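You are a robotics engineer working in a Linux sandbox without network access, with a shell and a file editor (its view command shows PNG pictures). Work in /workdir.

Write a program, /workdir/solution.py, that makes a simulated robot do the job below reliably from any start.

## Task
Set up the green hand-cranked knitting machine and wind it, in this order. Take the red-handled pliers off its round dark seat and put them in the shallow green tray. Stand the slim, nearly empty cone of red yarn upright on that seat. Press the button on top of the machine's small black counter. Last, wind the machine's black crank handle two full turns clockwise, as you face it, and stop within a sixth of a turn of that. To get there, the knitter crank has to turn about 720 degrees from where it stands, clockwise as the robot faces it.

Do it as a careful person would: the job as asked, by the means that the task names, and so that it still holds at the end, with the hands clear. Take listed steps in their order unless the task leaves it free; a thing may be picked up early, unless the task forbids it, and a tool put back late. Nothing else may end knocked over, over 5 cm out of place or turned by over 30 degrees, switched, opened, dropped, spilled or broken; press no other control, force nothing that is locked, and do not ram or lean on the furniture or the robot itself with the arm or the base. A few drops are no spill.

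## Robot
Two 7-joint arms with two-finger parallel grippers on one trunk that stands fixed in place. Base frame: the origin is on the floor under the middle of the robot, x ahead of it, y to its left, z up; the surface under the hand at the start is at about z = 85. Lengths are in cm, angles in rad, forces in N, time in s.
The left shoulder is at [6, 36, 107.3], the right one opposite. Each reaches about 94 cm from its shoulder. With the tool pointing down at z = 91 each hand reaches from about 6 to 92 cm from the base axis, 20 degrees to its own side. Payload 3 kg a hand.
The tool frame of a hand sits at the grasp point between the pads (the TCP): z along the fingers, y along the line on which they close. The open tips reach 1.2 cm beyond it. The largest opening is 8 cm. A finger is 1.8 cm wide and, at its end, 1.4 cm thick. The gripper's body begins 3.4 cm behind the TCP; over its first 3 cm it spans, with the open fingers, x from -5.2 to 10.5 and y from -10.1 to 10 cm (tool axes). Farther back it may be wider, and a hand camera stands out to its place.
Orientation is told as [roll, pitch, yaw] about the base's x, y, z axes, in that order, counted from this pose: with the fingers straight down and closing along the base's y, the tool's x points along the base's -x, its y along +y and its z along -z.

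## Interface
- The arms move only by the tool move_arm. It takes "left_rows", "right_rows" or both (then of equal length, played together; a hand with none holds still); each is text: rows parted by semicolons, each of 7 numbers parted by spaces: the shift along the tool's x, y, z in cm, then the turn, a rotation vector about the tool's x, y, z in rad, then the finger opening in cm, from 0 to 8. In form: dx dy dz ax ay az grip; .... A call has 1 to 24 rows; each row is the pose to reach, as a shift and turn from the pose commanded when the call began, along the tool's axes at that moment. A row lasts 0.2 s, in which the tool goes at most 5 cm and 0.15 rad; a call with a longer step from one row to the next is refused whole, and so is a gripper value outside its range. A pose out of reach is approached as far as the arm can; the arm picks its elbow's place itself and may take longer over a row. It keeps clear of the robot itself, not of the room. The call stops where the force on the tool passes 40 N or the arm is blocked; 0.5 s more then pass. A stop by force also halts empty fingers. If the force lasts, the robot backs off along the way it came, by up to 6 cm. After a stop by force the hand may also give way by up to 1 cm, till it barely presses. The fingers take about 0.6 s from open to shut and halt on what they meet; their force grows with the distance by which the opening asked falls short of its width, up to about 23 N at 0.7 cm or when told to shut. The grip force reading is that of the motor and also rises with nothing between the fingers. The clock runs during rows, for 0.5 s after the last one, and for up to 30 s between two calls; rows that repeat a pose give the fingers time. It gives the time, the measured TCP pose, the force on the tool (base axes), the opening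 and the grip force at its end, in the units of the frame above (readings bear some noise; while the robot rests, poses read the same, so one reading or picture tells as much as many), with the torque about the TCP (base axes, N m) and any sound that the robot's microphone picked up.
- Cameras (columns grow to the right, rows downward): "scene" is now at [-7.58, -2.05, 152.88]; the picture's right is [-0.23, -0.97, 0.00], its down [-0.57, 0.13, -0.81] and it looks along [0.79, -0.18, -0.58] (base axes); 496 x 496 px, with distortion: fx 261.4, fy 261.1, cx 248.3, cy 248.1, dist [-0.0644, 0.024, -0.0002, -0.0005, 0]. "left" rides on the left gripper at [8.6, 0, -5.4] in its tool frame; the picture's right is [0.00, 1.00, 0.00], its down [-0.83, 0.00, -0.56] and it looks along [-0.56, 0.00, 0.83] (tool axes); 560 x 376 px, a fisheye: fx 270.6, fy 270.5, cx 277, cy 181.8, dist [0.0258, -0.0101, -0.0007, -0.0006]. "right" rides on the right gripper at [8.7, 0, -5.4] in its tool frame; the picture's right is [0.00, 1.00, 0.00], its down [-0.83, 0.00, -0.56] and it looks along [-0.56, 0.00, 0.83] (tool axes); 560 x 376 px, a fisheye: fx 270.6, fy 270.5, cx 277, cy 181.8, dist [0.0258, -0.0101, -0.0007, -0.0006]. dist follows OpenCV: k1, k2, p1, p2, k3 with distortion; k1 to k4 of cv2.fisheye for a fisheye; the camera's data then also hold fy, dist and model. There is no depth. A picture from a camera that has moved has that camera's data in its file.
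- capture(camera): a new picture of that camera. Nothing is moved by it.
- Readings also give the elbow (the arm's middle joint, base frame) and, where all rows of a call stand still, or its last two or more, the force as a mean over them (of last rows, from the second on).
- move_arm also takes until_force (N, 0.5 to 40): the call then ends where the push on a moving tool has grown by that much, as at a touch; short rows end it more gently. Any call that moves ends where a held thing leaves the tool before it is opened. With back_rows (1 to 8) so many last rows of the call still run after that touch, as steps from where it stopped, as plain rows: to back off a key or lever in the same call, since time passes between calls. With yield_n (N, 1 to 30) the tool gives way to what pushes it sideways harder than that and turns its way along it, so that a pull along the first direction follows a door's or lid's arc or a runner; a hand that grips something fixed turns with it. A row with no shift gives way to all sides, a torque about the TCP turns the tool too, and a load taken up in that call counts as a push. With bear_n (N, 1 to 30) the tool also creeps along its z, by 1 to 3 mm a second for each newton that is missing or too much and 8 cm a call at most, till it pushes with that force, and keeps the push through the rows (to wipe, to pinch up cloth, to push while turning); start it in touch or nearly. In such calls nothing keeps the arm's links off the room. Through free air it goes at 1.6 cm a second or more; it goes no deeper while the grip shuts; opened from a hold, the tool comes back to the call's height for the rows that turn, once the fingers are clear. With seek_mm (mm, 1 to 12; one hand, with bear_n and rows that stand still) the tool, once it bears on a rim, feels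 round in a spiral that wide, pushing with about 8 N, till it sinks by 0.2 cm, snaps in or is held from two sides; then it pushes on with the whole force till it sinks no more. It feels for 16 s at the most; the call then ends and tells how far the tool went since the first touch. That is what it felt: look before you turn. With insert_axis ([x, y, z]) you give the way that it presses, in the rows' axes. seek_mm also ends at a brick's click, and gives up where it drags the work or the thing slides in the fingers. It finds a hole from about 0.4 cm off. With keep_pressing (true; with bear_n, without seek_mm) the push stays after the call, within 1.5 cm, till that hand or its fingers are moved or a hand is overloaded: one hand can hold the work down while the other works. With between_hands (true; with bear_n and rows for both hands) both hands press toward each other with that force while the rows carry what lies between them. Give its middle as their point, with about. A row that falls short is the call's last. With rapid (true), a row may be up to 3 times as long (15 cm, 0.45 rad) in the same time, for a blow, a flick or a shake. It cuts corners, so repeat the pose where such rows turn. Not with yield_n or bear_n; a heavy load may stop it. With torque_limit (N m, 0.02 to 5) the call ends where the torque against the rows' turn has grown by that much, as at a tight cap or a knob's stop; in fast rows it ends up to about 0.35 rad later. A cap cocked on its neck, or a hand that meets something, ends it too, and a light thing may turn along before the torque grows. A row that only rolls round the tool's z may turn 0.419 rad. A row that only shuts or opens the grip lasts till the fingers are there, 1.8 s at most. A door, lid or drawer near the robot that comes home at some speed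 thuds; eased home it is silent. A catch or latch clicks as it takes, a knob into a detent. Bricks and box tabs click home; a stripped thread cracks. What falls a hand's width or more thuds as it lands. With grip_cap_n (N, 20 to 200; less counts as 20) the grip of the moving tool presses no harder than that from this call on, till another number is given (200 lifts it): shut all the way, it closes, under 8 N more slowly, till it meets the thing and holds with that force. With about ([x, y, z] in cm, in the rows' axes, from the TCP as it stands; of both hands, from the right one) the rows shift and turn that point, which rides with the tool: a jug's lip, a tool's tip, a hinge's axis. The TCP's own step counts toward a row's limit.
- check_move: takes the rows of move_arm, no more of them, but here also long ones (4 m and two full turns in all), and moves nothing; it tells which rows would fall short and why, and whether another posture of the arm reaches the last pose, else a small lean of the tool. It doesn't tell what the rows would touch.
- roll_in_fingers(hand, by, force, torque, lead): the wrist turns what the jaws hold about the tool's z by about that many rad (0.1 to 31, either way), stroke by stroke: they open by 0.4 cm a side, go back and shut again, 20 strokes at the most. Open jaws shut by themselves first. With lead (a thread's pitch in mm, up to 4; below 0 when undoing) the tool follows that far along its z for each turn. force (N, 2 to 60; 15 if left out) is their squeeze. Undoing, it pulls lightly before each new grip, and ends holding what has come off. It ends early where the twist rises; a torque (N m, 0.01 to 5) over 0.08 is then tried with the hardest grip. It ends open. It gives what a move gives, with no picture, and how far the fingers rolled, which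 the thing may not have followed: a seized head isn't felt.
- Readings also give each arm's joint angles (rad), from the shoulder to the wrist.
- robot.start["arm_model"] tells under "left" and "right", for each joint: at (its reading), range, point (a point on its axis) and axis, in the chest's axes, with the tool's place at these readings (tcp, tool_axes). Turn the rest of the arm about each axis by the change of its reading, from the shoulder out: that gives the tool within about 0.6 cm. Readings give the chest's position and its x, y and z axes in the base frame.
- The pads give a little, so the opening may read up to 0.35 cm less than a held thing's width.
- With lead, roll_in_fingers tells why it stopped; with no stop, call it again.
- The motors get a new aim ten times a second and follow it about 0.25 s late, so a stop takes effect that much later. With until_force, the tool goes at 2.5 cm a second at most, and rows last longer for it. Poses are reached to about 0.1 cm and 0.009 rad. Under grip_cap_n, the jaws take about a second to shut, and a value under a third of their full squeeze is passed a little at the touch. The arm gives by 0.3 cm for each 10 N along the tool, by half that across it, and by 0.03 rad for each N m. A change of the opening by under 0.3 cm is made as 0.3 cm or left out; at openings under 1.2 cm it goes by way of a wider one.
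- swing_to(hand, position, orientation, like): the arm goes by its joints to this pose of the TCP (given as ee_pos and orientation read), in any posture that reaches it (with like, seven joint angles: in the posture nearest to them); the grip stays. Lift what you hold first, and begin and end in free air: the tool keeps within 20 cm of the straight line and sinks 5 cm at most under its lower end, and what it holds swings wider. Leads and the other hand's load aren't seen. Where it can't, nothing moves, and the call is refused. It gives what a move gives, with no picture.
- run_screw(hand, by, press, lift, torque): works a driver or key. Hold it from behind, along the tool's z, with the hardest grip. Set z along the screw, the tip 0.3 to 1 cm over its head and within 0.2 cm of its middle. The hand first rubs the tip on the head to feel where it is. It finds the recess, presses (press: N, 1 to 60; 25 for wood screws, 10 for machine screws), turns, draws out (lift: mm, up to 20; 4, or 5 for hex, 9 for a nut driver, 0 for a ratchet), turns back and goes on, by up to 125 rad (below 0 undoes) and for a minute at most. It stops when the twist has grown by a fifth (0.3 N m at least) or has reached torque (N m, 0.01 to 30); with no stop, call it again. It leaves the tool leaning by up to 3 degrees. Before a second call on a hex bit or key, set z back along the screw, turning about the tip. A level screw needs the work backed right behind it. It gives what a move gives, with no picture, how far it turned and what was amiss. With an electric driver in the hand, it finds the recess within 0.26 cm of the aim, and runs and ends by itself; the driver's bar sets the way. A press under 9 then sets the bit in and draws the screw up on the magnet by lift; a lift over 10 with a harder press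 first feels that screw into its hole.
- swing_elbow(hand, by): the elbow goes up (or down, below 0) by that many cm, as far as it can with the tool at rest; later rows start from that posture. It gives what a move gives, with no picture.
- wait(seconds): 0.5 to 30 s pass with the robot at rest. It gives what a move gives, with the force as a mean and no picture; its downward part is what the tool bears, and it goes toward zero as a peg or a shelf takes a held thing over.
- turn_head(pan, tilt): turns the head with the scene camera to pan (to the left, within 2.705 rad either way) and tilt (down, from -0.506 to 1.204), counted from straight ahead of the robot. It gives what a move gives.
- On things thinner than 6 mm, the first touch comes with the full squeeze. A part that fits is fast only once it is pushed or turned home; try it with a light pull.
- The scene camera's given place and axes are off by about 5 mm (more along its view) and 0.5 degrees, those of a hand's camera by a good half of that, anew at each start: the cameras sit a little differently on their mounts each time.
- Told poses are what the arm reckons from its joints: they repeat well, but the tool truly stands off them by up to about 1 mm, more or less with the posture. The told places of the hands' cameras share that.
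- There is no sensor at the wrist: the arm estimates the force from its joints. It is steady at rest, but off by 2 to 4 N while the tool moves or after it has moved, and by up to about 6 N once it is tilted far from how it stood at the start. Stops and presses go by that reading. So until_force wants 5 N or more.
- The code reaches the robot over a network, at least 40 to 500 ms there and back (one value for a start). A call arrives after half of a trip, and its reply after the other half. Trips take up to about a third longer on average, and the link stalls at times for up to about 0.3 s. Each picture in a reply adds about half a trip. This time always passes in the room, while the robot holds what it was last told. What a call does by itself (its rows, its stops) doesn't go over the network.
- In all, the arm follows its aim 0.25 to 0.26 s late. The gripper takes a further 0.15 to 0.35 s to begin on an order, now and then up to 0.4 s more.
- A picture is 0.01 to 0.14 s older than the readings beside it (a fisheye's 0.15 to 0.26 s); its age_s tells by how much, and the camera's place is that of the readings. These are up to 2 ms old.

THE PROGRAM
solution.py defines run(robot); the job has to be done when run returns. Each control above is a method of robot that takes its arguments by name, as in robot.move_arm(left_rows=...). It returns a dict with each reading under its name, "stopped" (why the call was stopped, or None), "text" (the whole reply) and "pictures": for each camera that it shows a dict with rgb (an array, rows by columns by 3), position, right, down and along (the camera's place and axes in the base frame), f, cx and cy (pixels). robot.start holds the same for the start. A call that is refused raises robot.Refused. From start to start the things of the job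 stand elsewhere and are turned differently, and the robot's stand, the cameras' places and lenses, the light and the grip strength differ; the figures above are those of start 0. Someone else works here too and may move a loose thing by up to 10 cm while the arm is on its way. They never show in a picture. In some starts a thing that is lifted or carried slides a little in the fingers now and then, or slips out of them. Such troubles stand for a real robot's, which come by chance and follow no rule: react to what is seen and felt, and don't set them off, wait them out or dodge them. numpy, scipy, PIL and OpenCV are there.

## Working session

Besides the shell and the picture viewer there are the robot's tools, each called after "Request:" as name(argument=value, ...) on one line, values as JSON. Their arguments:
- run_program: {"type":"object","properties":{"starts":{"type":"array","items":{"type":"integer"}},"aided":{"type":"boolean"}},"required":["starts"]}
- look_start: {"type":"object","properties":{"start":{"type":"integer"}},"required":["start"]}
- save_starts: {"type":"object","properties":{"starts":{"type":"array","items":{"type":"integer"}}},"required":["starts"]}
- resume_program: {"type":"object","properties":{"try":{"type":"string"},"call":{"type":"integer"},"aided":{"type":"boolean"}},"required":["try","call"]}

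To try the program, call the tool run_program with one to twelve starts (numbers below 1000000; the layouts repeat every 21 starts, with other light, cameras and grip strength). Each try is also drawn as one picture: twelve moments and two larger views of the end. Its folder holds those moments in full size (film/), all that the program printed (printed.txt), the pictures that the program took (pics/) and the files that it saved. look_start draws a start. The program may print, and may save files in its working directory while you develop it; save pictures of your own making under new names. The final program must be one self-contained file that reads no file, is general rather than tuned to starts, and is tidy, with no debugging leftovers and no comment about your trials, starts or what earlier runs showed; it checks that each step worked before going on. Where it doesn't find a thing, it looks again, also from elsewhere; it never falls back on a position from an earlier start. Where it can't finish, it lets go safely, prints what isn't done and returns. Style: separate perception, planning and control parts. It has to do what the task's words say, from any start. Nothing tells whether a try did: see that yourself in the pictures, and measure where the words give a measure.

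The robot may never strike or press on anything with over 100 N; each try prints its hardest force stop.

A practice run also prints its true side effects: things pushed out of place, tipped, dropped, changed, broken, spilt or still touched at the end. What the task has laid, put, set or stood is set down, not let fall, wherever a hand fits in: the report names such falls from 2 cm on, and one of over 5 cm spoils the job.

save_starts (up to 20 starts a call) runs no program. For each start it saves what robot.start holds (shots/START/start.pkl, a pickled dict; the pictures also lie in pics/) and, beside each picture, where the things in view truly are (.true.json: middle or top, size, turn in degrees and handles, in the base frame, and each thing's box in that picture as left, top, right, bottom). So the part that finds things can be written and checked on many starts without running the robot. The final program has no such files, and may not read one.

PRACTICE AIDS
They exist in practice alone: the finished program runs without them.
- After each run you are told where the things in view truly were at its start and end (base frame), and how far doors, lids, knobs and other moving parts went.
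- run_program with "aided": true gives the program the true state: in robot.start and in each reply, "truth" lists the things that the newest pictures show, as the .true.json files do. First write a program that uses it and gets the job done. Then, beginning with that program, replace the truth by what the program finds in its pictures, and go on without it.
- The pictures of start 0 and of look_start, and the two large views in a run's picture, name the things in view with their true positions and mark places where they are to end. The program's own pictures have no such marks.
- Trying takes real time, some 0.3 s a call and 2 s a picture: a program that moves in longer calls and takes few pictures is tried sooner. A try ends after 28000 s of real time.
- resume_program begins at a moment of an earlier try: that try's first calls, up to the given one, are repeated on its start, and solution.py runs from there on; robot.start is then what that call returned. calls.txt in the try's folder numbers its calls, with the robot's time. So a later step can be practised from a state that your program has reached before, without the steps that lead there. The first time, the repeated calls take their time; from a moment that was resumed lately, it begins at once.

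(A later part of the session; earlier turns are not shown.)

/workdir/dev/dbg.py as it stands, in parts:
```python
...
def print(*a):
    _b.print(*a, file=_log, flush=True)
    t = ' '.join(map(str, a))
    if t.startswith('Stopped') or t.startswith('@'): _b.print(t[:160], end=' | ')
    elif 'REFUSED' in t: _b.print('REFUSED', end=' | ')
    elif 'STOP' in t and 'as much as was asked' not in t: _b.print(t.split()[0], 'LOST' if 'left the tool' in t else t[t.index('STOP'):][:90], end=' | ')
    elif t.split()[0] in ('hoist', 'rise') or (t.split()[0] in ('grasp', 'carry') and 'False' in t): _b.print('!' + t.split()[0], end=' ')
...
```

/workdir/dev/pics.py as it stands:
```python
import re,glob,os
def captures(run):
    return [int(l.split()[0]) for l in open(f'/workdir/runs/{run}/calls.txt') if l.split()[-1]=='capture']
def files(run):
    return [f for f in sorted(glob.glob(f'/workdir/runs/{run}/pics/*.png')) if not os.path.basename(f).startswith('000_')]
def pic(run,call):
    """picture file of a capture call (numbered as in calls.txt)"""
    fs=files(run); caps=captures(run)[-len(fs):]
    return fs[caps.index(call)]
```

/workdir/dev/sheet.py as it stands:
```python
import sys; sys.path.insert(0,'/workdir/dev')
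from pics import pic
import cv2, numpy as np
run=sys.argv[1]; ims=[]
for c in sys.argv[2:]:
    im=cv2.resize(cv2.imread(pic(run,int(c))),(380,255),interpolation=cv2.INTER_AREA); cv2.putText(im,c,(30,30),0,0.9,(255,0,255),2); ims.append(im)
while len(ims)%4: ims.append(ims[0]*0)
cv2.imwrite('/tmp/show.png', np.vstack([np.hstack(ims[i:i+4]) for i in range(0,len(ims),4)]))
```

Request:
run_program(starts=[151,152,153,154,155,156,157,158,159,165,169,171])

```text
start 151: the program ran to its end; ended at 254 s after 153 calls; force stops 2, the hardest at 60 N; side effects: none; picture: runs/047_start151/film.png
truly, at the start (base frame, cm): pliers middle [77.7, -13.9, 87.9], turned 76.0 degrees; passed sample tray top [34.5, -7.5, 85.4], turned 52.0 degrees; nearly empty cone middle [34.4, -47.6, 93.7], turned 149.0 degrees; knitter supply seat top [76.0, -15.0, 87.1], turned -90.0 degrees; knitter zero button middle [64.0, -28.5, 91.6], slid to -0.0 (shut 0.0, open 0.4); knitter crank middle [57.8, -42.0, 99.0], turned to 0.0 degrees (shut 0.0, open 360.0); wax ring middle [34.0, -36.3, 85.8], turned 90.0 degrees; knitter cam ring middle [77.0, -42.1, 110.3], turned to 0.0 degrees (shut 0.0, open 360.0); passed sample tray middle [34.5, -7.5, 86.7], turned 52.0 degrees
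truly, at the end (base frame, cm): pliers middle [34.8, -7.5, 86.2], turned 79.0 degrees; passed sample tray top [34.5, -7.5, 85.4], turned 52.0 degrees; nearly empty cone middle [75.4, -14.4, 95.8], turned -157.0 degrees; knitter supply seat top [76.0, -15.0, 87.1], turned -90.0 degrees; knitter zero button middle [64.0, -28.5, 91.6], slid to -0.0 (shut 0.0, open 0.4); knitter crank middle [57.8, -42.0, 99.0], turned to 720.2 degrees (shut 0.0, open 360.0); yarn cone middle [39.0, 77.0, 93.7], turned -99.0 degrees; hand winder platter middle [63.0, 35.5, 98.7], turned to 0.0 degrees (shut 0.0, open 360.0); wax ring middle [34.0, -36.3, 85.8], turned 90.0 degrees; hand winder crank middle [51.7, 35.5, 90.2], turned to 0.0 degrees (shut 0.0, open 360.0)
truly, parts that move: knitter zero button slides from 0 (shut) to 4 (open) mm: -0 at the start, -0 to 4 on the way, -0 at the end; knitter crank turns from 0 (shut) to 360 (open) degrees: 0 at the start, 0 to 720.2 on the way, 720.2 at the end; knitter cam ring turns from 0 (shut) to 360 (open) degrees: 0 at the start, 0 to 0 on the way, 0 at the end; hand winder platter turns from 0 (shut) to 360 (open) degrees: 0 at the start, 0 to 0 on the way, 0 at the end; hand winder crank turns from 0 (shut) to 360 (open) degrees: 0 at the start, 0 to 0 on the way, 0 at the end; guides drawer slides from 0 (shut) to 360 (open) mm: 0 at the start, 0 to 0 on the way, 0 at the end

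start 152: the program ran to its end; ended at 223 s after 123 calls; force stops 0; side effects: none; picture: runs/047_start152/film.png
truly, at the start (base frame, cm): pliers middle [81.7, -5.3, 87.9], turned -127.0 degrees; passed sample tray top [43.6, 32.7, 85.4], turned 122.0 degrees; nearly empty cone middle [60.4, -5.2, 93.7], turned 12.0 degrees; knitter supply seat top [81.0, -5.0, 87.1], turned -90.0 degrees; knitter zero button middle [69.0, -18.5, 91.6], slid to -0.0 (shut 0.0, open 0.4); knitter crank middle [62.8, -32.0, 99.0], turned to 0.0 degrees (shut 0.0, open 360.0); knitter cam ring middle [82.0, -32.2, 110.3], turned to 0.0 degrees (shut 0.0, open 360.0); hand winder platter middle [68.0, 45.5, 98.7], turned to 0.0 degrees (shut 0.0, open 360.0); passed sample tray middle [43.6, 32.7, 86.7], turned 122.0 degrees
truly, at the end (base frame, cm): pliers middle [42.3, 33.5, 86.2], turned 150.0 degrees; passed sample tray top [43.5, 32.6, 85.4], turned 121.0 degrees; nearly empty cone middle [81.4, -5.7, 95.8], turned 42.0 degrees; knitter supply seat top [81.0, -5.0, 87.1], turned -90.0 degrees; knitter zero button middle [69.0, -18.5, 91.6], slid to -0.0 (shut 0.0, open 0.4); knitter crank middle [62.8, -31.9, 99.0], turned to 721.1 degrees (shut 0.0, open 360.0); hand winder crank middle [56.7, 45.5, 90.2], turned to 0.0 degrees (shut 0.0, open 360.0)
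truly, parts that move: knitter zero button slides from 0 (shut) to 4 (open) mm: -0 at the start, -0 to 4 on the way, -0 at the end; knitter crank turns from 0 (shut) to 360 (open) degrees: 0 at the start, 0 to 721.1 on the way, 721.1 at the end; knitter cam ring turns from 0 (shut) to 360 (open) degrees: 0 at the start, 0 to 0 on the way, 0 at the end; hand winder platter turns from 0 (shut) to 360 (open) degrees: 0 at the start, 0 to 0 on the way, 0 at the end; hand winder crank turns from 0 (shut) to 360 (open) degrees: 0 at the start, 0 to 0 on the way, 0 at the end; guides drawer slides from 0 (shut) to 360 (open) mm: 0 at the start, 0 to 0 on the way, 0 at the end

start 153: the program ran to its end; ended at 313 s after 176 calls; force stops 1, the hardest at 54 N; side effects: passed tray was pushed out of place; picture: runs/047_start153/film.png
truly, at the start (base frame, cm): pliers middle [79.7, -1.1, 87.9], turned 105.0 degrees; passed sample tray top [46.3, 16.1, 85.4], turned 88.0 degrees; nearly empty cone middle [60.8, -6.8, 93.7], turned 94.0 degrees; knitter supply seat top [81.0, 0.0, 87.1], turned -90.0 degrees; knitter zero button middle [69.0, -13.5, 91.6], slid to -0.0 (shut 0.0, open 0.4); knitter crank middle [62.8, -27.0, 99.0], turned to 0.0 degrees (shut 0.0, open 360.0); knitter cam ring middle [82.0, -27.2, 110.3], turned to 0.0 degrees (shut 0.0, open 360.0); passed sample tray middle [46.3, 16.1, 86.7], turned 88.0 degrees
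truly, at the end (base frame, cm): pliers middle [38.0, 17.9, 86.2], turned 126.0 degrees; passed sample tray top [38.3, 16.4, 85.4], turned 97.0 degrees; nearly empty cone middle [81.2, 0.0, 95.8], turned 95.0 degrees; knitter supply seat top [81.0, 0.0, 87.1], turned -90.0 degrees; knitter zero button middle [69.0, -13.5, 91.6], slid to -0.0 (shut 0.0, open 0.4); knitter crank middle [62.8, -27.0, 99.0], turned to 720.5 degrees (shut 0.0, open 360.0); hand winder crank middle [56.7, 50.5, 90.2], turned to 0.0 degrees (shut 0.0, open 360.0); hand winder platter middle [68.0, 50.5, 98.7], turned to 0.0 degrees (shut 0.0, open 360.0)
truly, parts that move: knitter zero button slides from 0 (shut) to 4 (open) mm: -0 at the start, -0 to 4 on the way, -0 at the end; knitter crank turns from 0 (shut) to 360 (open) degrees: 0 at the start, 0 to 720.5 on the way, 720.5 at the end; knitter cam ring turns from 0 (shut) to 360 (open) degrees: 0 at the start, 0 to 0 on the way, 0 at the end; hand winder crank turns from 0 (shut) to 360 (open) degrees: 0 at the start, 0 to 0 on the way, 0 at the end; hand winder platter turns from 0 (shut) to 360 (open) degrees: 0 at the start, 0 to 0 on the way, 0 at the end; guides drawer slides from 0 (shut) to 360 (open) mm: 0 at the start, 0 to 0 on the way, 0 at the end

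start 154: the program ran to its end; ended at 239 s after 124 calls; force stops 0; side effects: none; picture: runs/047_start154/film.png
truly, at the start (base frame, cm): pliers middle [80.8, -20.7, 87.9], turned -93.0 degrees; passed sample tray top [45.4, 1.8, 85.4], turned 103.0 degrees; nearly empty cone middle [56.2, -32.5, 93.7], turned -92.0 degrees; knitter supply seat top [81.0, -20.0, 87.1], turned -90.0 degrees; knitter zero button middle [69.0, -33.5, 91.6], slid to -0.0 (shut 0.0, open 0.4); knitter crank middle [62.8, -47.0, 99.0], turned to 0.0 degrees (shut 0.0, open 360.0); wax ring middle [39.0, -33.7, 85.8], turned 90.0 degrees; passed sample tray middle [45.4, 1.8, 86.7], turned 103.0 degrees; hand winder platter middle [68.0, 30.5, 98.7], turned to 0.0 degrees (shut 0.0, open 360.0)
truly, at the end (base frame, cm): pliers middle [45.9, 1.1, 86.2], turned -50.0 degrees; passed sample tray top [45.4, 1.8, 85.4], turned 103.0 degrees; nearly empty cone middle [80.6, -19.3, 95.8], turned -62.0 degrees; knitter supply seat top [81.0, -20.0, 87.1], turned -90.0 degrees; knitter zero button middle [69.0, -33.5, 91.6], slid to -0.0 (shut 0.0, open 0.4); knitter crank middle [62.8, -46.8, 99.0], turned to 721.9 degrees (shut 0.0, open 360.0)
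truly, parts that move: knitter zero button slides from 0 (shut) to 4 (open) mm: -0 at the start, -0 to 4 on the way, -0 at the end; knitter crank turns from 0 (shut) to 360 (open) degrees: 0 at the start, 0 to 721.9 on the way, 721.9 at the end; hand winder platter turns from 0 (shut) to 360 (open) degrees: 0 at the start, 0 to 0 on the way, 0 at the end; hand winder crank turns from 0 (shut) to 360 (open) degrees: 0 at the start, 0 to 0 on the way, 0 at the end; knitter cam ring turns from 0 (shut) to 360 (open) degrees: 0 at the start, 0 to 0 on the way, 0 at the end; guides drawer slides from 0 (shut) to 360 (open) mm: 0 at the start, 0 to 0 on the way, 0 at the end

start 155: the program ran to its end; ended at 207 s after 124 calls; force stops 0; side effects: none; picture: runs/047_start155/film.png
truly, at the start (base frame, cm): pliers middle [78.7, -20.3, 87.9], turned -79.0 degrees; passed sample tray top [43.7, 0.2, 85.4], turned -52.0 degrees; nearly empty cone middle [50.3, -23.1, 93.7], turned -64.0 degrees; knitter supply seat top [81.0, -20.0, 87.1], turned -90.0 degrees; knitter zero button middle [69.0, -33.5, 91.6], slid to -0.0 (shut 0.0, open 0.4); knitter crank middle [62.8, -47.0, 99.0], turned to 0.0 degrees (shut 0.0, open 360.0); knitter cam ring middle [82.0, -47.1, 110.3], turned to 0.0 degrees (shut 0.0, open 360.0); passed sample tray middle [43.7, 0.2, 86.7], turned -52.0 degrees; wax ring middle [39.0, -32.8, 85.8], turned 90.0 degrees
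truly, at the end (base frame, cm): pliers middle [44.9, -0.6, 86.2], turned -26.0 degrees; passed sample tray top [43.7, 0.2, 85.4], turned -52.0 degrees; nearly empty cone middle [81.0, -20.2, 95.8], turned -34.0 degrees; knitter supply seat top [81.0, -20.0, 87.1], turned -90.0 degrees; knitter zero button middle [69.0, -33.5, 91.6], slid to -0.0 (shut 0.0, open 0.4); knitter crank middle [62.8, -46.8, 99.0], turned to 721.8 degrees (shut 0.0, open 360.0); yarn cone middle [44.0, 72.0, 93.7], turned -99.0 degrees
truly, parts that move: knitter zero button slides from 0 (shut) to 4 (open) mm: -0 at the start, -0 to 4 on the way, -0 at the end; knitter crank turns from 0 (shut) to 360 (open) degrees: 0 at the start, 0 to 721.8 on the way, 721.8 at the end; knitter cam ring turns from 0 (shut) to 360 (open) degrees: 0 at the start, 0 to 0 on the way, 0 at the end; hand winder platter turns from 0 (shut) to 360 (open) degrees: 0 at the start, 0 to 0 on the way, 0 at the end; hand winder crank turns from 0 (shut) to 360 (open) degrees: 0 at the start, 0 to 0 on the way, 0 at the end; guides drawer slides from 0 (shut) to 360 (open) mm: 0 at the start, 0 to 0 on the way, 0 at the end

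start 156: the program ran to its end; ended at 204 s after 117 calls; force stops 0; side effects: none; picture: runs/047_start156/film.png
truly, at the start (base frame, cm): pliers middle [78.1, 5.1, 87.9], turned -109.0 degrees; passed sample tray top [35.9, 31.2, 85.4], turned 49.0 degrees; nearly empty cone middle [38.1, 4.9, 93.7], turned 20.0 degrees; knitter supply seat top [76.0, 5.0, 87.1], turned -90.0 degrees; knitter zero button middle [64.0, -8.5, 91.6], slid to -0.0 (shut 0.0, open 0.4); knitter crank middle [57.8, -22.0, 99.0], turned to 0.0 degrees (shut 0.0, open 360.0); knitter cam ring middle [77.0, -22.2, 110.3], turned to 0.0 degrees (shut 0.0, open 360.0); hand winder platter middle [63.0, 55.5, 98.7], turned to 0.0 degrees (shut 0.0, open 360.0); wax ring middle [46.3, -12.0, 85.8], turned 90.0 degrees
truly, at the end (base frame, cm): pliers middle [35.6, 30.9, 86.2], turned -104.0 degrees; passed sample tray top [35.9, 31.2, 85.4], turned 49.0 degrees; nearly empty cone middle [75.9, 4.8, 95.8], turned 49.0 degrees; knitter supply seat top [76.0, 5.0, 87.1], turned -90.0 degrees; knitter zero button middle [64.0, -8.5, 91.6], slid to -0.0 (shut 0.0, open 0.4); knitter crank middle [57.8, -21.9, 99.0], turned to 721.4 degrees (shut 0.0, open 360.0); hand winder platter middle [63.0, 55.5, 98.7], turned to 0.0 degrees (shut 0.0, open 360.0); hand winder crank middle [51.7, 55.5, 90.2], turned to 0.0 degrees (shut 0.0, open 360.0)
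truly, parts that move: knitter zero button slides from 0 (shut) to 4 (open) mm: -0 at the start, -0 to 4 on the way, -0 at the end; knitter crank turns from 0 (shut) to 360 (open) degrees: 0 at the start, 0 to 721.4 on the way, 721.4 at the end; knitter cam ring turns from 0 (shut) to 360 (open) degrees: 0 at the start, 0 to 0 on the way, 0 at the end; hand winder platter turns from 0 (shut) to 360 (open) degrees: 0 at the start, 0 to 0 on the way, 0 at the end; hand winder crank turns from 0 (shut) to 360 (open) degrees: 0 at the start, 0 to 0 on the way, 0 at the end; guides drawer slides from 0 (shut) to 360 (open) mm: 0 at the start, 0 to 0 on the way, 0 at the end

start 157: the program ran to its end; ended at 193 s after 114 calls; force stops 0; side effects: none; picture: runs/047_start157/film.png
truly, at the start (base frame, cm): pliers middle [81.8, 5.1, 87.9], turned 90.0 degrees; passed sample tray top [40.5, 21.8, 85.4], turned -104.0 degrees; nearly empty cone middle [49.0, -10.8, 93.7], turned -28.0 degrees; knitter supply seat top [81.0, 5.0, 87.1], turned -90.0 degrees; knitter zero button middle [69.0, -8.5, 91.6], slid to -0.0 (shut 0.0, open 0.4); knitter crank middle [62.8, -22.0, 99.0], turned to 0.0 degrees (shut 0.0, open 360.0); knitter cam ring middle [82.0, -22.2, 110.3], turned to 0.0 degrees (shut 0.0, open 360.0); passed sample tray middle [40.5, 21.8, 86.7], turned -104.0 degrees; wax ring middle [39.0, 1.7, 85.8], turned 90.0 degrees
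truly, at the end (base frame, cm): pliers middle [41.2, 21.2, 86.2], turned 75.0 degrees; passed sample tray top [40.5, 21.8, 85.4], turned -104.0 degrees; nearly empty cone middle [81.2, 5.3, 95.8], turned 17.0 degrees; knitter supply seat top [81.0, 5.0, 87.1], turned -90.0 degrees; knitter zero button middle [69.0, -8.5, 91.6], slid to -0.0 (shut 0.0, open 0.4); knitter crank middle [62.8, -22.1, 99.0], turned to 719.0 degrees (shut 0.0, open 360.0); hand winder crank middle [56.7, 55.5, 90.2], turned to 0.0 degrees (shut 0.0, open 360.0); hand winder platter middle [68.0, 55.5, 98.7], turned to 0.0 degrees (shut 0.0, open 360.0)
truly, parts that move: knitter zero button slides from 0 (shut) to 4 (open) mm: -0 at the start, -0 to 4 on the way, -0 at the end; knitter crank turns from 0 (shut) to 360 (open) degrees: 0 at the start, 0 to 719 on the way, 719 at the end; knitter cam ring turns from 0 (shut) to 360 (open) degrees: 0 at the start, 0 to 0 on the way, 0 at the end; hand winder crank turns from 0 (shut) to 360 (open) degrees: 0 at the start, 0 to 0 on the way, 0 at the end; hand winder platter turns from 0 (shut) to 360 (open) degrees: 0 at the start, 0 to 0 on the way, 0 at the end; guides drawer slides from 0 (shut) to 360 (open) mm: 0 at the start, 0 to 0 on the way, 0 at the end

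start 158: the program ran to its end; ended at 193 s after 113 calls; force stops 0; side effects: none; picture: runs/047_start158/film.png
truly, at the start (base frame, cm): pliers middle [86.8, 25.1, 87.9], turned 90.0 degrees; passed sample tray top [43.5, 45.3, 85.4], turned 1.0 degrees; nearly empty cone middle [60.4, 31.7, 93.7], turned 175.0 degrees; knitter supply seat top [86.0, 25.0, 87.1], turned -90.0 degrees; knitter zero button middle [74.0, 11.5, 91.6], slid to -0.0 (shut 0.0, open 0.4); knitter crank middle [67.8, -2.0, 99.0], turned to 0.0 degrees (shut 0.0, open 360.0); passed sample tray middle [43.5, 45.3, 86.7], turned 1.0 degrees; knitter cam ring middle [87.0, -2.2, 110.3], turned to 0.0 degrees (shut 0.0, open 360.0); wax ring middle [40.5, 8.0, 85.8], turned 90.0 degrees
truly, at the end (base frame, cm): pliers middle [43.9, 46.0, 86.2], turned 29.0 degrees; passed sample tray top [43.5, 45.5, 85.4], turned 1.0 degrees; nearly empty cone middle [85.6, 25.2, 95.8], turned 161.0 degrees; knitter supply seat top [86.0, 25.0, 87.1], turned -90.0 degrees; knitter zero button middle [74.0, 11.5, 91.6], slid to -0.0 (shut 0.0, open 0.4); knitter crank middle [67.8, -2.2, 99.0], turned to 718.1 degrees (shut 0.0, open 360.0); passed sample tray middle [43.5, 45.5, 86.7], turned 1.0 degrees
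truly, parts that move: knitter zero button slides from 0 (shut) to 4 (open) mm: -0 at the start, -0 to 4 on the way, -0 at the end; knitter crank turns from 0 (shut) to 360 (open) degrees: 0 at the start, 0 to 718.1 on the way, 718.1 at the end; knitter cam ring turns from 0 (shut) to 360 (open) degrees: 0 at the start, 0 to 0 on the way, 0 at the end; hand winder crank turns from 0 (shut) to 360 (open) degrees: 0 at the start, 0 to 0 on the way, 0 at the end; hand winder platter turns from 0 (shut) to 360 (open) degrees: 0 at the start, 0 to 0 on the way, 0 at the end; guides drawer slides from 0 (shut) to 360 (open) mm: 0 at the start, 0 to 0 on the way, 0 at the end

start 159: the program ran to its end; ended at 251 s after 125 calls; force stops 0; side effects: none; picture: runs/047_start159/film.png
truly, at the start (base frame, cm): pliers middle [80.7, -0.1, 87.9], turned 164.0 degrees; passed sample tray top [41.0, 35.4, 85.4], turned 41.0 degrees; nearly empty cone middle [57.3, -8.8, 93.7], turned 146.0 degrees; knitter supply seat top [81.0, 0.0, 87.1], turned -90.0 degrees; knitter zero button middle [69.0, -13.5, 91.6], slid to -0.0 (shut 0.0, open 0.4); knitter crank middle [62.8, -27.0, 99.0], turned to 0.0 degrees (shut 0.0, open 360.0); wax ring middle [39.0, -1.3, 85.8], turned 90.0 degrees; knitter cam ring middle [82.0, -27.2, 110.3], turned to 0.0 degrees (shut 0.0, open 360.0); passed sample tray middle [41.0, 35.4, 86.7], turned 41.0 degrees
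truly, at the end (base frame, cm): pliers middle [40.3, 34.8, 86.2], turned -111.0 degrees; passed sample tray top [41.0, 35.4, 85.4], turned 41.0 degrees; nearly empty cone middle [81.4, -0.3, 95.8], turned 146.0 degrees; knitter supply seat top [81.0, 0.0, 87.1], turned -90.0 degrees; knitter zero button middle [69.0, -13.5, 91.6], slid to -0.0 (shut 0.0, open 0.4); knitter crank middle [62.8, -27.1, 99.0], turned to 719.3 degrees (shut 0.0, open 360.0); hand winder crank middle [56.7, 50.5, 90.2], turned to 0.0 degrees (shut 0.0, open 360.0); hand winder platter middle [68.0, 50.5, 98.7], turned to 0.0 degrees (shut 0.0, open 360.0); passed sample tray middle [41.0, 35.4, 86.7], turned 41.0 degrees
truly, parts that move: knitter zero button slides from 0 (shut) to 4 (open) mm: -0 at the start, -0 to 4 on the way, -0 at the end; knitter crank turns from 0 (shut) to 360 (open) degrees: 0 at the start, 0 to 719.3 on the way, 719.3 at the end; knitter cam ring turns from 0 (shut) to 360 (open) degrees: 0 at the start, 0 to 0 on the way, 0 at the end; hand winder platter turns from 0 (shut) to 360 (open) degrees: 0 at the start, 0 to 0 on the way, 0 at the end; hand winder crank turns from 0 (shut) to 360 (open) degrees: 0 at the start, 0 to 0 on the way, 0 at the end; guides drawer slides from 0 (shut) to 360 (open) mm: 0 at the start, 0 to 0 on the way, 0 at the end

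start 165: the program ran to its end; ended at 373 s after 207 calls; force stops 0; side effects: pliers tipped; picture: runs/047_start165/film.png
truly, at the start (base frame, cm): pliers middle [87.4, 0.6, 87.9], turned -97.0 degrees; passed sample tray top [48.0, 26.7, 85.4], turned -163.0 degrees; nearly empty cone middle [60.3, 0.1, 93.7], turned 169.0 degrees; knitter supply seat top [86.0, 0.0, 87.1], turned -90.0 degrees; knitter zero button middle [74.0, -13.5, 91.6], slid to -0.0 (shut 0.0, open 0.4); knitter crank middle [67.8, -27.0, 99.0], turned to 0.0 degrees (shut 0.0, open 360.0); knitter cam ring middle [87.0, -27.2, 110.3], turned to 0.0 degrees (shut 0.0, open 360.0); hand winder platter middle [73.0, 50.5, 98.7], turned to 0.0 degrees (shut 0.0, open 360.0); wax ring middle [44.0, -20.5, 85.8], turned 90.0 degrees; passed sample tray middle [48.0, 26.7, 86.7], turned -163.0 degrees
truly, at the end (base frame, cm): pliers middle [48.6, 25.3, 86.2], turned -136.0 degrees; passed sample tray top [48.3, 26.4, 85.4], turned -163.0 degrees; nearly empty cone middle [85.9, 0.5, 95.8], turned -129.0 degrees; knitter supply seat top [86.0, 0.0, 87.1], turned -90.0 degrees; knitter zero button middle [74.0, -13.5, 91.6], slid to -0.0 (shut 0.0, open 0.4); knitter crank middle [67.8, -27.1, 99.0], turned to 719.0 degrees (shut 0.0, open 360.0)
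truly, parts that move: knitter zero button slides from 0 (shut) to 4 (open) mm: -0 at the start, -0 to 4 on the way, -0 at the end; knitter crank turns from 0 (shut) to 360 (open) degrees: 0 at the start, 0 to 719 on the way, 719 at the end; knitter cam ring turns from 0 (shut) to 360 (open) degrees: 0 at the start, 0 to 0 on the way, 0 at the end; hand winder platter turns from 0 (shut) to 360 (open) degrees: 0 at the start, 0 to 0 on the way, 0 at the end; hand winder crank turns from 0 (shut) to 360 (open) degrees: 0 at the start, 0 to 0 on the way, 0 at the end; guides drawer slides from 0 (shut) to 360 (open) mm: 0 at the start, 0 to 0 on the way, 0 at the end

start 169: the program ran to its end; ended at 222 s after 131 calls; force stops 0; side effects: none; picture: runs/047_start169/film.png
truly, at the start (base frame, cm): pliers middle [92.3, 9.8, 87.9], turned -138.0 degrees; passed sample tray top [71.8, 32.0, 85.4], turned -88.0 degrees; nearly empty cone middle [58.5, -5.0, 93.7], turned -87.0 degrees; knitter supply seat top [91.0, 10.0, 87.1], turned -90.0 degrees; knitter zero button middle [79.0, -3.5, 91.6], slid to -0.0 (shut 0.0, open 0.4); knitter crank middle [72.8, -17.0, 99.0], turned to 0.0 degrees (shut 0.0, open 360.0); knitter cam ring middle [92.0, -17.2, 110.3], turned to 0.0 degrees (shut 0.0, open 360.0); passed sample tray middle [71.8, 32.0, 86.7], turned -88.0 degrees; wax ring middle [49.0, 3.2, 85.8], turned 90.0 degrees
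truly, at the end (base frame, cm): pliers middle [71.2, 31.8, 86.2], turned -88.0 degrees; passed sample tray top [71.8, 32.0, 85.4], turned -88.0 degrees; nearly empty cone middle [90.7, 9.9, 95.8], turned -27.0 degrees; knitter supply seat top [91.0, 10.0, 87.1], turned -90.0 degrees; knitter zero button middle [79.0, -3.5, 91.6], slid to -0.0 (shut 0.0, open 0.4); knitter crank middle [72.8, -16.8, 99.0], turned to 722.6 degrees (shut 0.0, open 360.0)
truly, parts that move: knitter zero button slides from 0 (shut) to 4 (open) mm: -0 at the start, -0 to 4 on the way, -0 at the end; knitter crank turns from 0 (shut) to 360 (open) degrees: 0 at the start, 0 to 722.6 on the way, 722.6 at the end; knitter cam ring turns from 0 (shut) to 360 (open) degrees: 0 at the start, 0 to 0 on the way, 0 at the end; guides drawer slides from 0 (shut) to 360 (open) mm: 0 at the start, 0 to 0 on the way, 0 at the end; hand winder crank turns from 0 (shut) to 360 (open) degrees: 0 at the start, 0 to 0 on the way, 0 at the end; hand winder platter turns from 0 (shut) to 360 (open) degrees: 0 at the start, 0 to 0 on the way, 0 at the end

start 171: the program ran to its end; ended at 312 s after 169 calls; force stops 0; side effects: none; picture: runs/047_start171/film.png
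truly, at the start (base frame, cm): pliers middle [96.8, 25.1, 87.9], turned 90.0 degrees; passed sample tray top [73.0, 48.8, 85.4], turned -179.0 degrees; nearly empty cone middle [63.8, 3.4, 93.7], turned 28.0 degrees; knitter supply seat top [96.0, 25.0, 87.1], turned -90.0 degrees; knitter zero button middle [84.0, 11.5, 91.6], slid to -0.0 (shut 0.0, open 0.4); knitter crank middle [77.8, -2.0, 99.0], turned to 0.0 degrees (shut 0.0, open 360.0); wax ring middle [54.0, 3.5, 85.8], turned 90.0 degrees
truly, at the end (base frame, cm): pliers middle [73.4, 50.3, 86.2], turned 149.0 degrees; passed sample tray top [73.2, 48.7, 85.4], turned -178.0 degrees; nearly empty cone middle [96.1, 25.0, 95.8], turned 118.0 degrees; knitter supply seat top [96.0, 25.0, 87.1], turned -90.0 degrees; knitter zero button middle [84.0, 11.5, 91.6], slid to -0.0 (shut 0.0, open 0.4); knitter crank middle [77.8, -2.0, 99.0], turned to 720.0 degrees (shut 0.0, open 360.0)
truly, parts that move: knitter zero button slides from 0 (shut) to 4 (open) mm: -0 at the start, -0 to 4 on the way, -0 at the end; knitter crank turns from 0 (shut) to 360 (open) degrees: 0 at the start, 0 to 720 on the way, 720 at the end; knitter cam ring turns from 0 (shut) to 360 (open) degrees: 0 at the start, 0 to 0 on the way, 0 at the end; guides drawer slides from 0 (shut) to 360 (open) mm: 0 at the start, 0 to 0 on the way, 0 at the end; hand winder crank turns from 0 (shut) to 360 (open) degrees: 0 at the start, 0 to 0 on the way, 0 at the end; hand winder platter turns from 0 (shut) to 360 (open) degrees: 0 at the start, 0 to 0 on the way, 0 at the end
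```

```bash
cd /workdir && cat > dev/calls.sh <<'E'
sed -n "$2,$3p" runs/$1/calls.txt | sed 's/ s move_arm/m/; s/ s capture/C/; s/ s swing_to/s/; s/ s wait/W/; s/ s turn_head/H/' | tr '\n' ';'; echo
E
bash dev/calls.sh 047_start153 14 100; ls runs/047_start153; python - <<'E'
exec(open('dev/pics.py').read())
import subprocess
c=[x for x in captures('047_start153') if 14<x<105][:24]
subprocess.run(['python','dev/sheet.py','047_start153',*map(str,c)])
E
```

```text
14 23.6s;15 25.6s;16 25.9C;17 31.1s;18 32.1m;19 32.3C;20 34.0m;21 34.2C;22 37.2m;23 40.3m;24 41.6m;25 43.1m;26 47.0m;27 48.9m;28 50.8m;29 51.0C;30 53.9s;31 54.0C;32 56.4s;33 56.6C;34 58.5s;35 58.8C;36 66.1s;37 67.0m;38 67.2C;39 68.9m;40 69.1C;41 72.4m;42 75.1m;43 76.2m;44 78.7m;45 81.1m;46 83.0m;47 84.5m;48 84.8C;49 87.2s;50 87.4C;51 89.6s;52 89.8C;53 91.8s;54 92.0C;55 99.4s;56 100.3m;57 100.5C;58 102.2m;59 102.4C;60 105.7m;61 108.7m;62 110.3m;63 111.8m;64 113.8m;65 115.7m;66 117.0m;67 117.2C;68 119.5s;69 119.7C;70 122.0s;71 122.2C;72 124.1s;73 124.3C;74 128.9s;75 129.9m;76 130.1C;77 132.0m;78 132.2C;79 133.8m;80 137.0m;81 138.9m;82 140.4m;83 142.1m;84 144.5m;85 144.7C;86 146.5m;87 146.8C;88 149.1m;89 151.6m;90 151.8C;91 154.3m;92 156.2m;93 157.5m;94 159.0m;95 160.9m;96 162.4m;97 162.6C;98 166.1s;99 168.2s;100 169.1m;
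calls.txt
film
film.png
pics
printed.txt
solution.py
```

View /tmp/show.png

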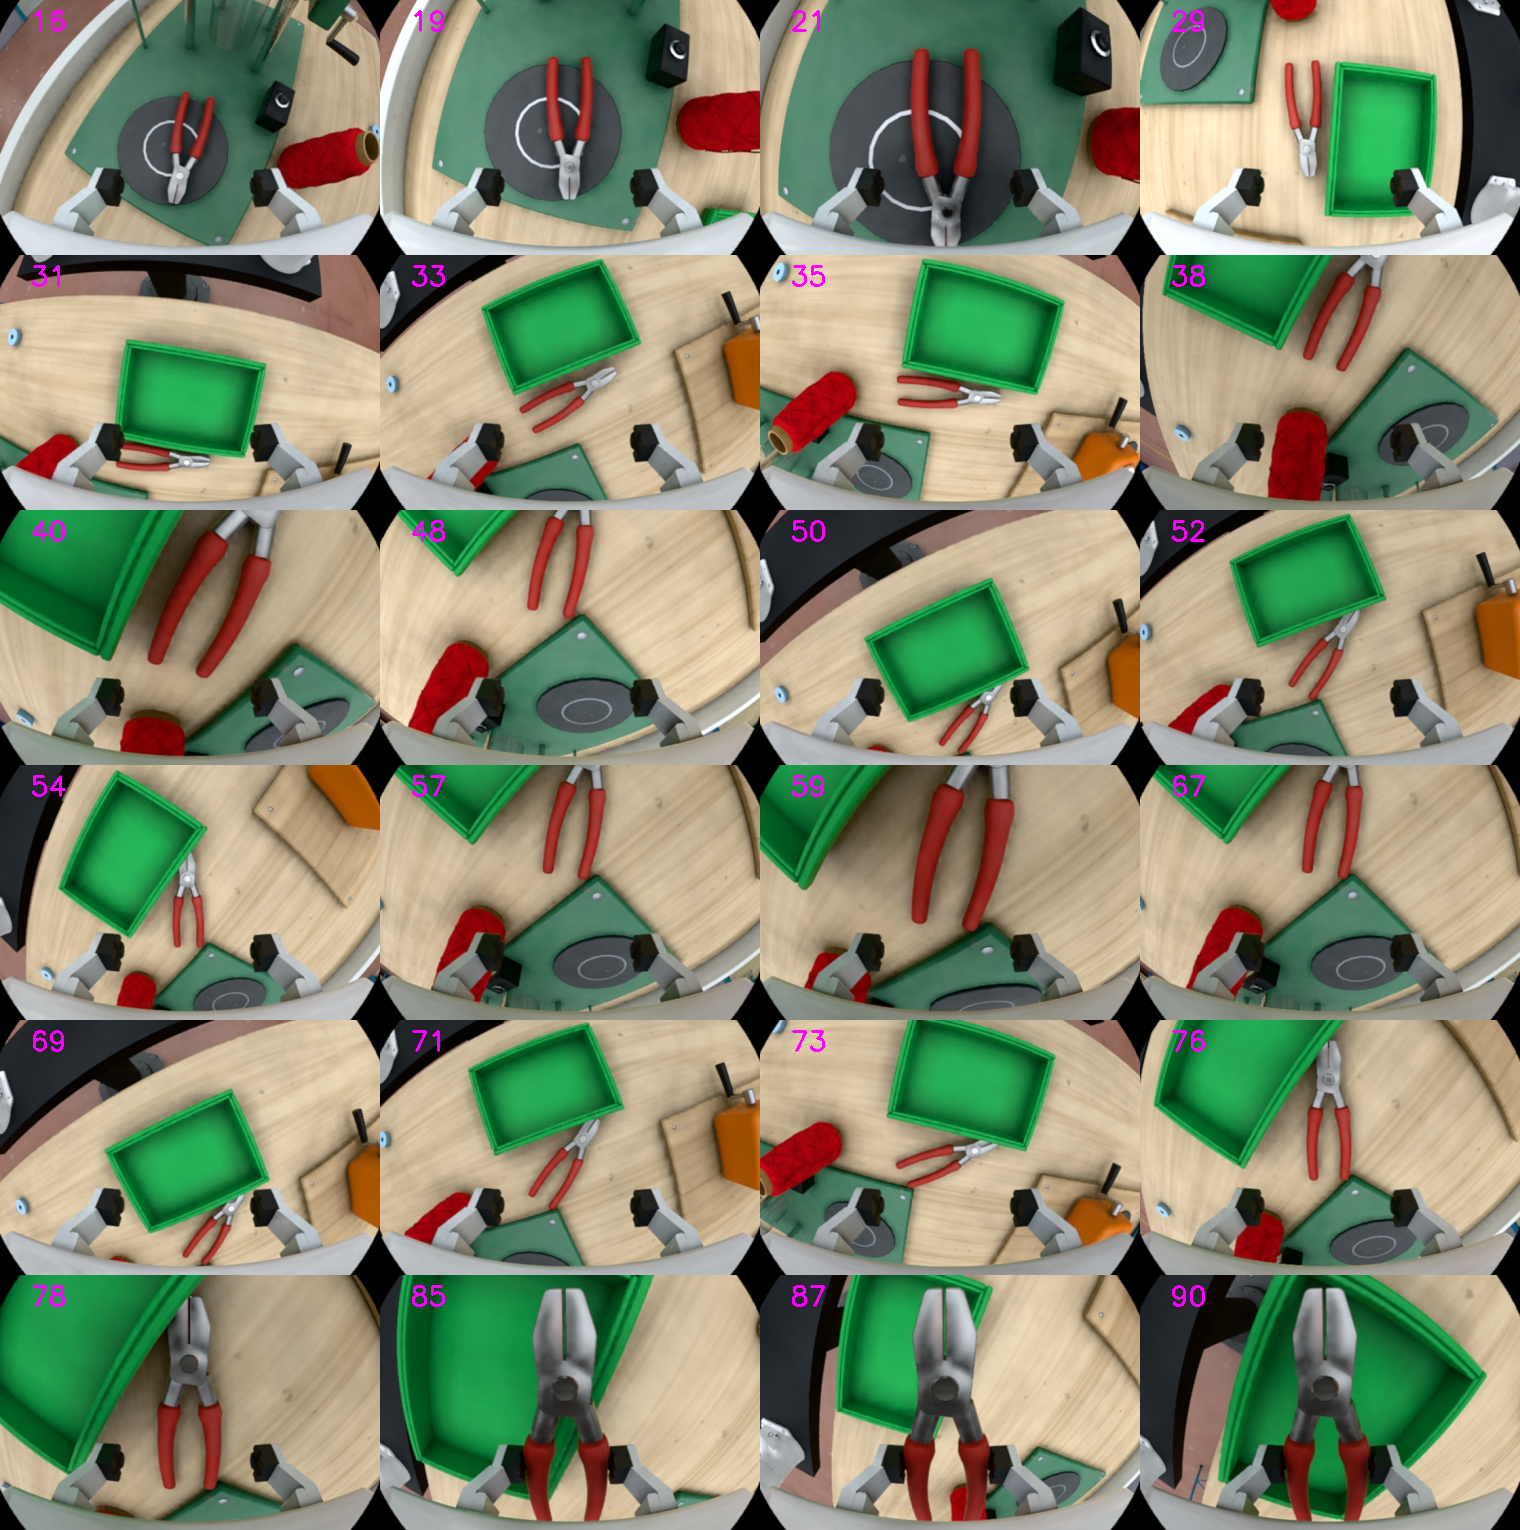

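```bash
cd /workdir && bash dev/calls.sh 047_start165 24 125; python - <<'E'
exec(open('dev/pics.py').read())
import subprocess
c=[x for x in captures('047_start165') if 28<x<130][:28]
subprocess.run(['python','dev/sheet.py','047_start165',*map(str,c)])
E
```

```text
24 46.6m;25 46.8C;26 51.4s;27 53.4s;28 55.3s;29 57.2s;30 58.7s;31 60.5s;32 61.5m;33 61.6C;34 63.2m;35 63.4C;36 66.6m;37 70.2m;38 71.5m;39 72.9m;40 74.6m;41 75.9W;42 77.8m;43 79.4m;44 79.6C;45 84.0s;46 86.7s;47 89.3s;48 91.3s;49 93.4s;50 94.2m;51 94.4C;52 96.2m;53 96.4C;54 99.8m;55 103.0m;56 104.3m;57 105.7m;58 107.5m;59 108.7W;60 110.6m;61 112.2m;62 112.4C;63 115.9s;64 116.1C;65 118.2s;66 118.4C;67 125.3s;68 126.2m;69 126.3C;70 128.1m;71 128.3C;72 131.4m;73 131.6C;74 134.8s;75 134.9C;76 137.1s;77 138.8s;78 139.0C;79 146.4s;80 148.5s;81 149.4m;82 149.5C;83 151.3m;84 151.5C;85 153.1m;86 156.0m;87 159.2m;88 160.7m;89 163.3m;90 166.5m;91 166.7C;92 172.4m;93 173.5m;94 174.9m;95 176.8m;96 178.7m;97 178.8C;98 181.5s;99 181.7C;100 183.4s;101 183.6C;102 185.5s;103 185.7C;104 190.4s;105 191.3m;106 191.5C;107 193.3m;108 193.4C;109 195.0m;110 198.1m;111 200.5m;112 201.8m;113 204.0m;114 206.0m;115 206.2C;116 210.2m;117 212.4m;118 213.6m;119 215.1m;120 217.0m;121 218.4m;122 218.6C;123 222.4s;124 224.4s;125 225.3m;
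```

View /tmp/show.png

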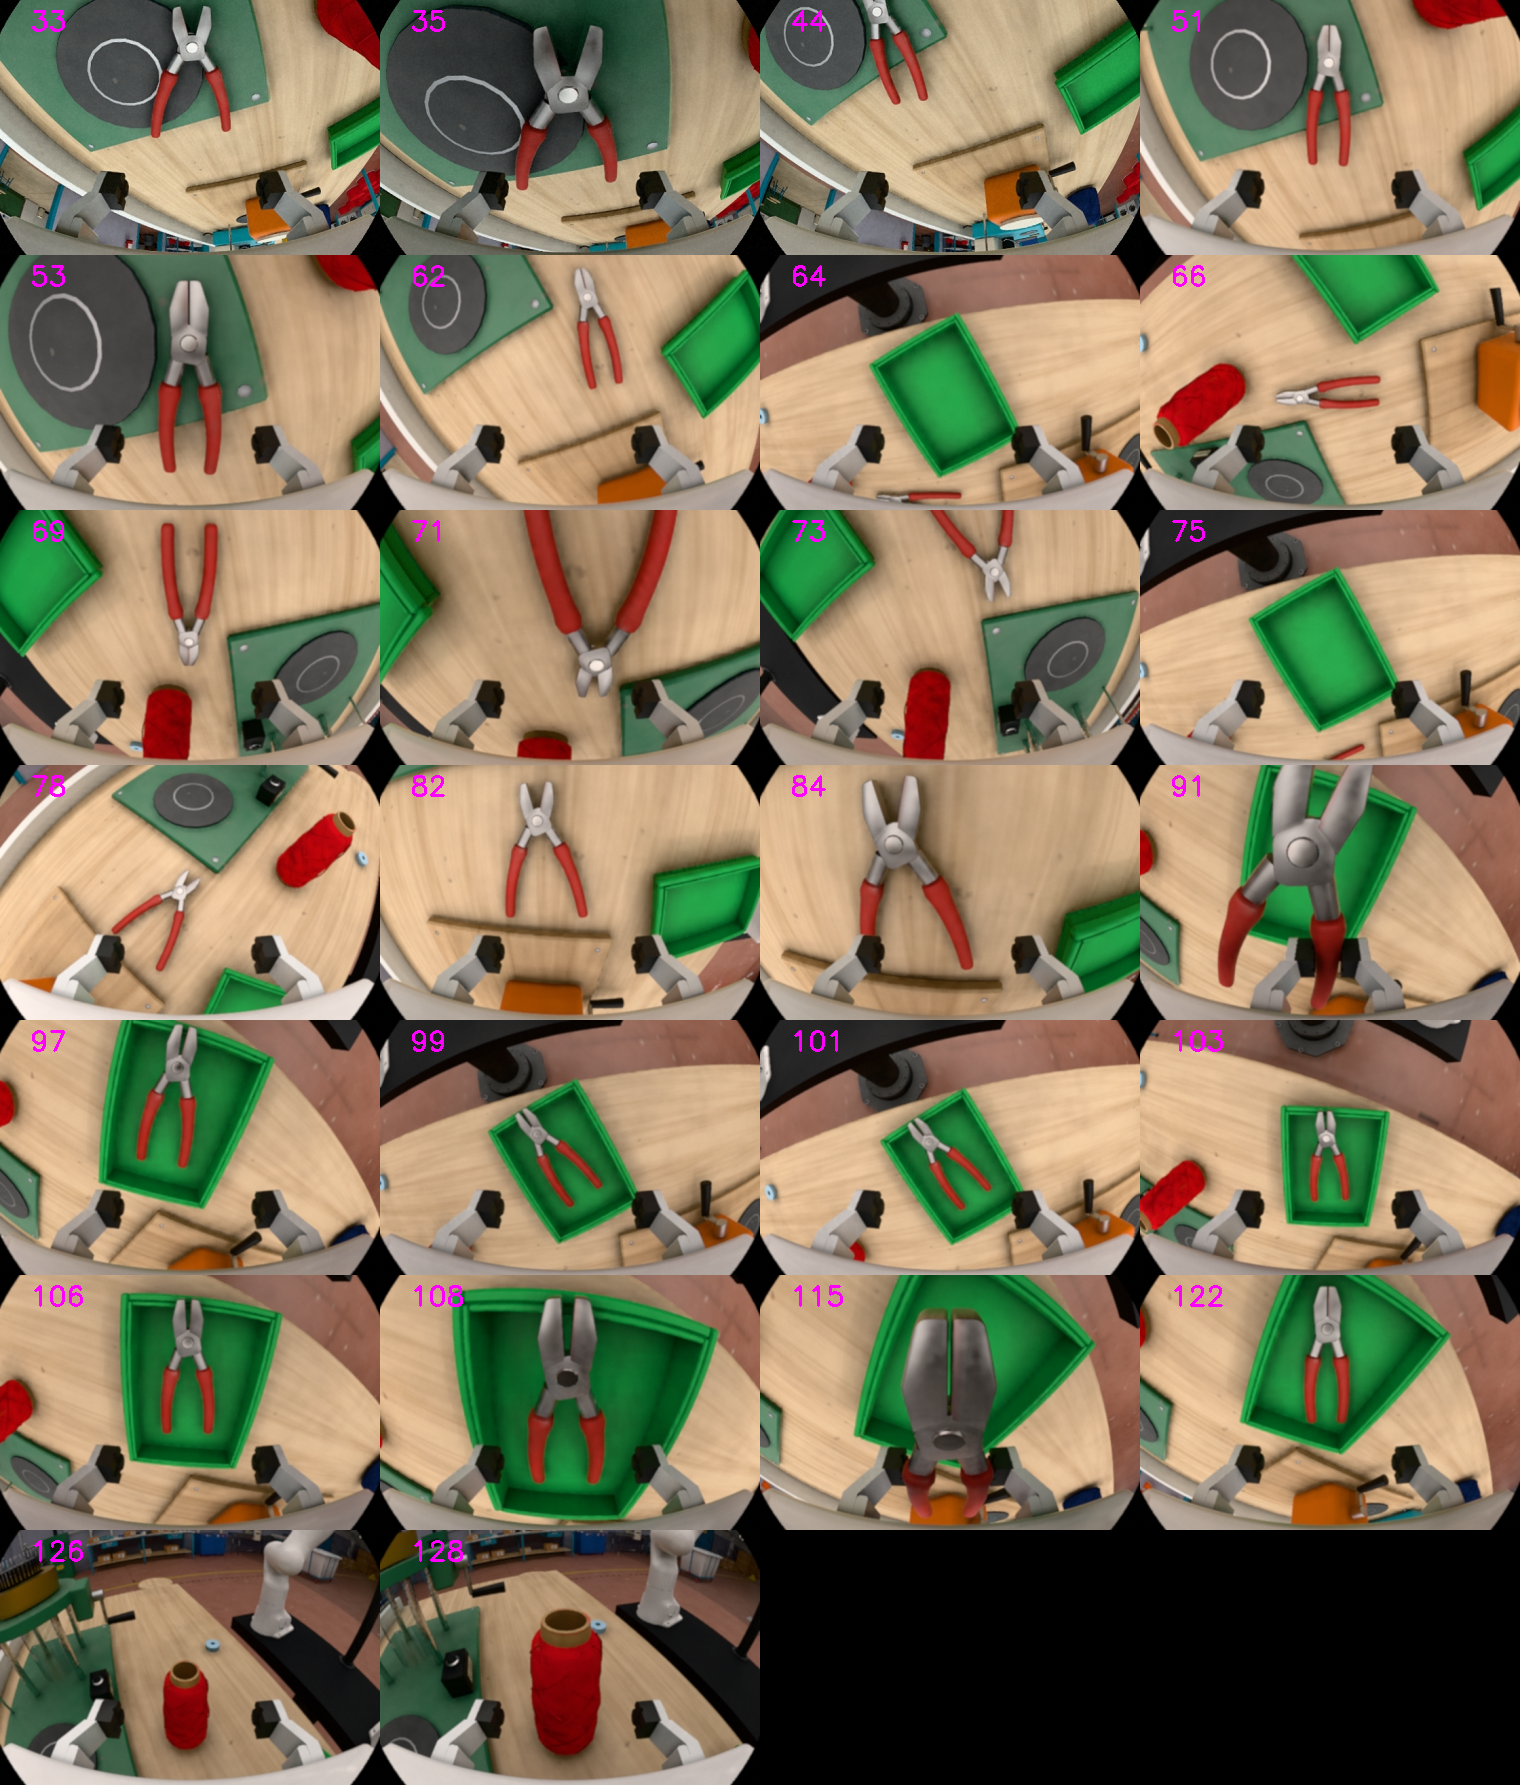

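```bash
cd /workdir && python - <<'E'
import sys; sys.path.insert(0,'dev')
from pics import pic
import cv2,numpy as np
L=[('047_start165',53),('047_start165',35),('047_start153',90),('046_start144',136),('047_start165',108),('047_start165',84),('047_start165',91),('047_start165',115)]
ims=[cv2.resize(cv2.imread(pic(r,c))[:330,170-(60 if c in(84,91) else 0):390-(60 if c in(84,91) else 0)],(374,561),interpolation=cv2.INTER_CUBIC) for r,c in L]
cv2.imwrite('/tmp/show.png',np.vstack([np.hstack(ims[:4]),np.hstack(ims[4:])]))
E
python - <<'E'
import glob,re
n=0;tot=0
for f in sorted(glob.glob('/workdir/runs/*/log.txt')):
    L=open(f).read().split('\n'); last=0; prev=None
    for i,l in enumerate(L):
        if 'true pliers' in l:
            t=int(l.split()[-1])
            if (t>100)!=(last>100): print(f[14:-8],prev,'->',l.strip()[12:], [x.strip()[:75] for x in L[max(0,i-12):i] if 'left the tool' in x or 'gap=0.0' in x][:1])
            last=t; prev=l.strip()[12:]
E
```

```text
010_start11 [46.3, 43.5, 98.3] 3.0 34 -> [38.9, 39.0, 88.3] -146.0 148 ['#152 move_arm l n=4 t=225.5 p=[49.55, 44.57, 110.06] o=[0.07, 0.004, 3.088]']
010_start17 [46.3, 24.5, 87.7] -46.0 29 -> [50.3, 25.1, 85.8] -2.0 179 ['#172 move_arm l n=2 t=272.9 p=[47.19, 24.31, 87.69] o=[0.005, 0.344, -0.777']
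010_start5 [39.2, 21.1, 87.6] -147.0 38 -> [38.6, 17.9, 85.8] 171.0 179 []
010_start9 [35.9, 31.0, 86.2] -104.0 1 -> [40.7, 14.3, 85.8] -157.0 179 ['#54 move_arm r n=7 t=90.3 p=[37.76, 26.48, 93.57] o=[-0.002, 0.0, 0.628] F=']
013_start48 [79.7, -1.1, 87.9] 105.0 1 -> [74.0, -2.0, 87.9] 94.0 179 ['#23 move_arm l n=7 t=35.4 p=[79.33, -1.06, 97.62] o=[0.002, -0.209, -1.305]']
013_start48 [74.0, -2.0, 87.9] 94.0 179 -> [66.0, 2.9, 87.1] 71.0 17 ['#35 move_arm l n=18 t=51.8 p=[68.95, 4.62, 93.59] o=[0.005, -0.101, -1.641]']
019_start45 [94.4, 26.0, 87.9] 152.0 1 -> [86.6, 23.2, 87.5] 122.0 168 ['#52 move_arm l n=16 t=95.2 p=[87.85, 31.36, 93.92] o=[0.0, 0.529, 2.796] F=']
019_start45 [73.7, 48.9, 86.2] -174.0 179 -> [70.7, 30.4, 85.8] 135.0 1 ['#233 move_arm l n=7 t=385.6 p=[72.43, 37.18, 93.58] o=[-0.005, 0.103, 2.751']
019_start5 [81.8, -5.4, 87.9] -127.0 1 -> [61.6, 25.8, 87.0] -72.0 157 ['#44 move_arm r n=24 t=92.1 p=[54.98, 24.73, 98.2] o=[-0.077, -0.21, 2.224] ']
026_start110 [47.5, 9.0, 94.3] -110.0 90 -> [52.6, 2.6, 85.8] -37.0 179 []
031_start20 [49.4, -1.3, 88.8] -30.0 31 -> [67.1, 18.4, 87.6] -62.0 168 ['#135 move_arm l n=24 t=289.9 p=[66.13, 11.42, 94.65] o=[0.365, 0.14, -0.778']
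032_start6 [57.0, 15.9, 86.5] 69.0 49 -> [58.5, 15.8, 85.8] 87.0 179 ['#58 move_arm l n=15 t=198.9 p=[58.58, 22.4, 89.44] o=[0.108, -0.003, 1.234]']
033_start13 [53.2, 11.3, 88.2] -83.0 24 -> [55.3, 12.0, 86.2] -73.0 179 ['#299 move_arm r n=24 t=689.2 p=[54.48, 4.59, 91.92] o=[0.106, -0.002, -1.60']
040_start6 [28.9, 56.4, 121.6] -164.0 76 -> [39.9, 38.7, 85.8] -55.0 179 []
```

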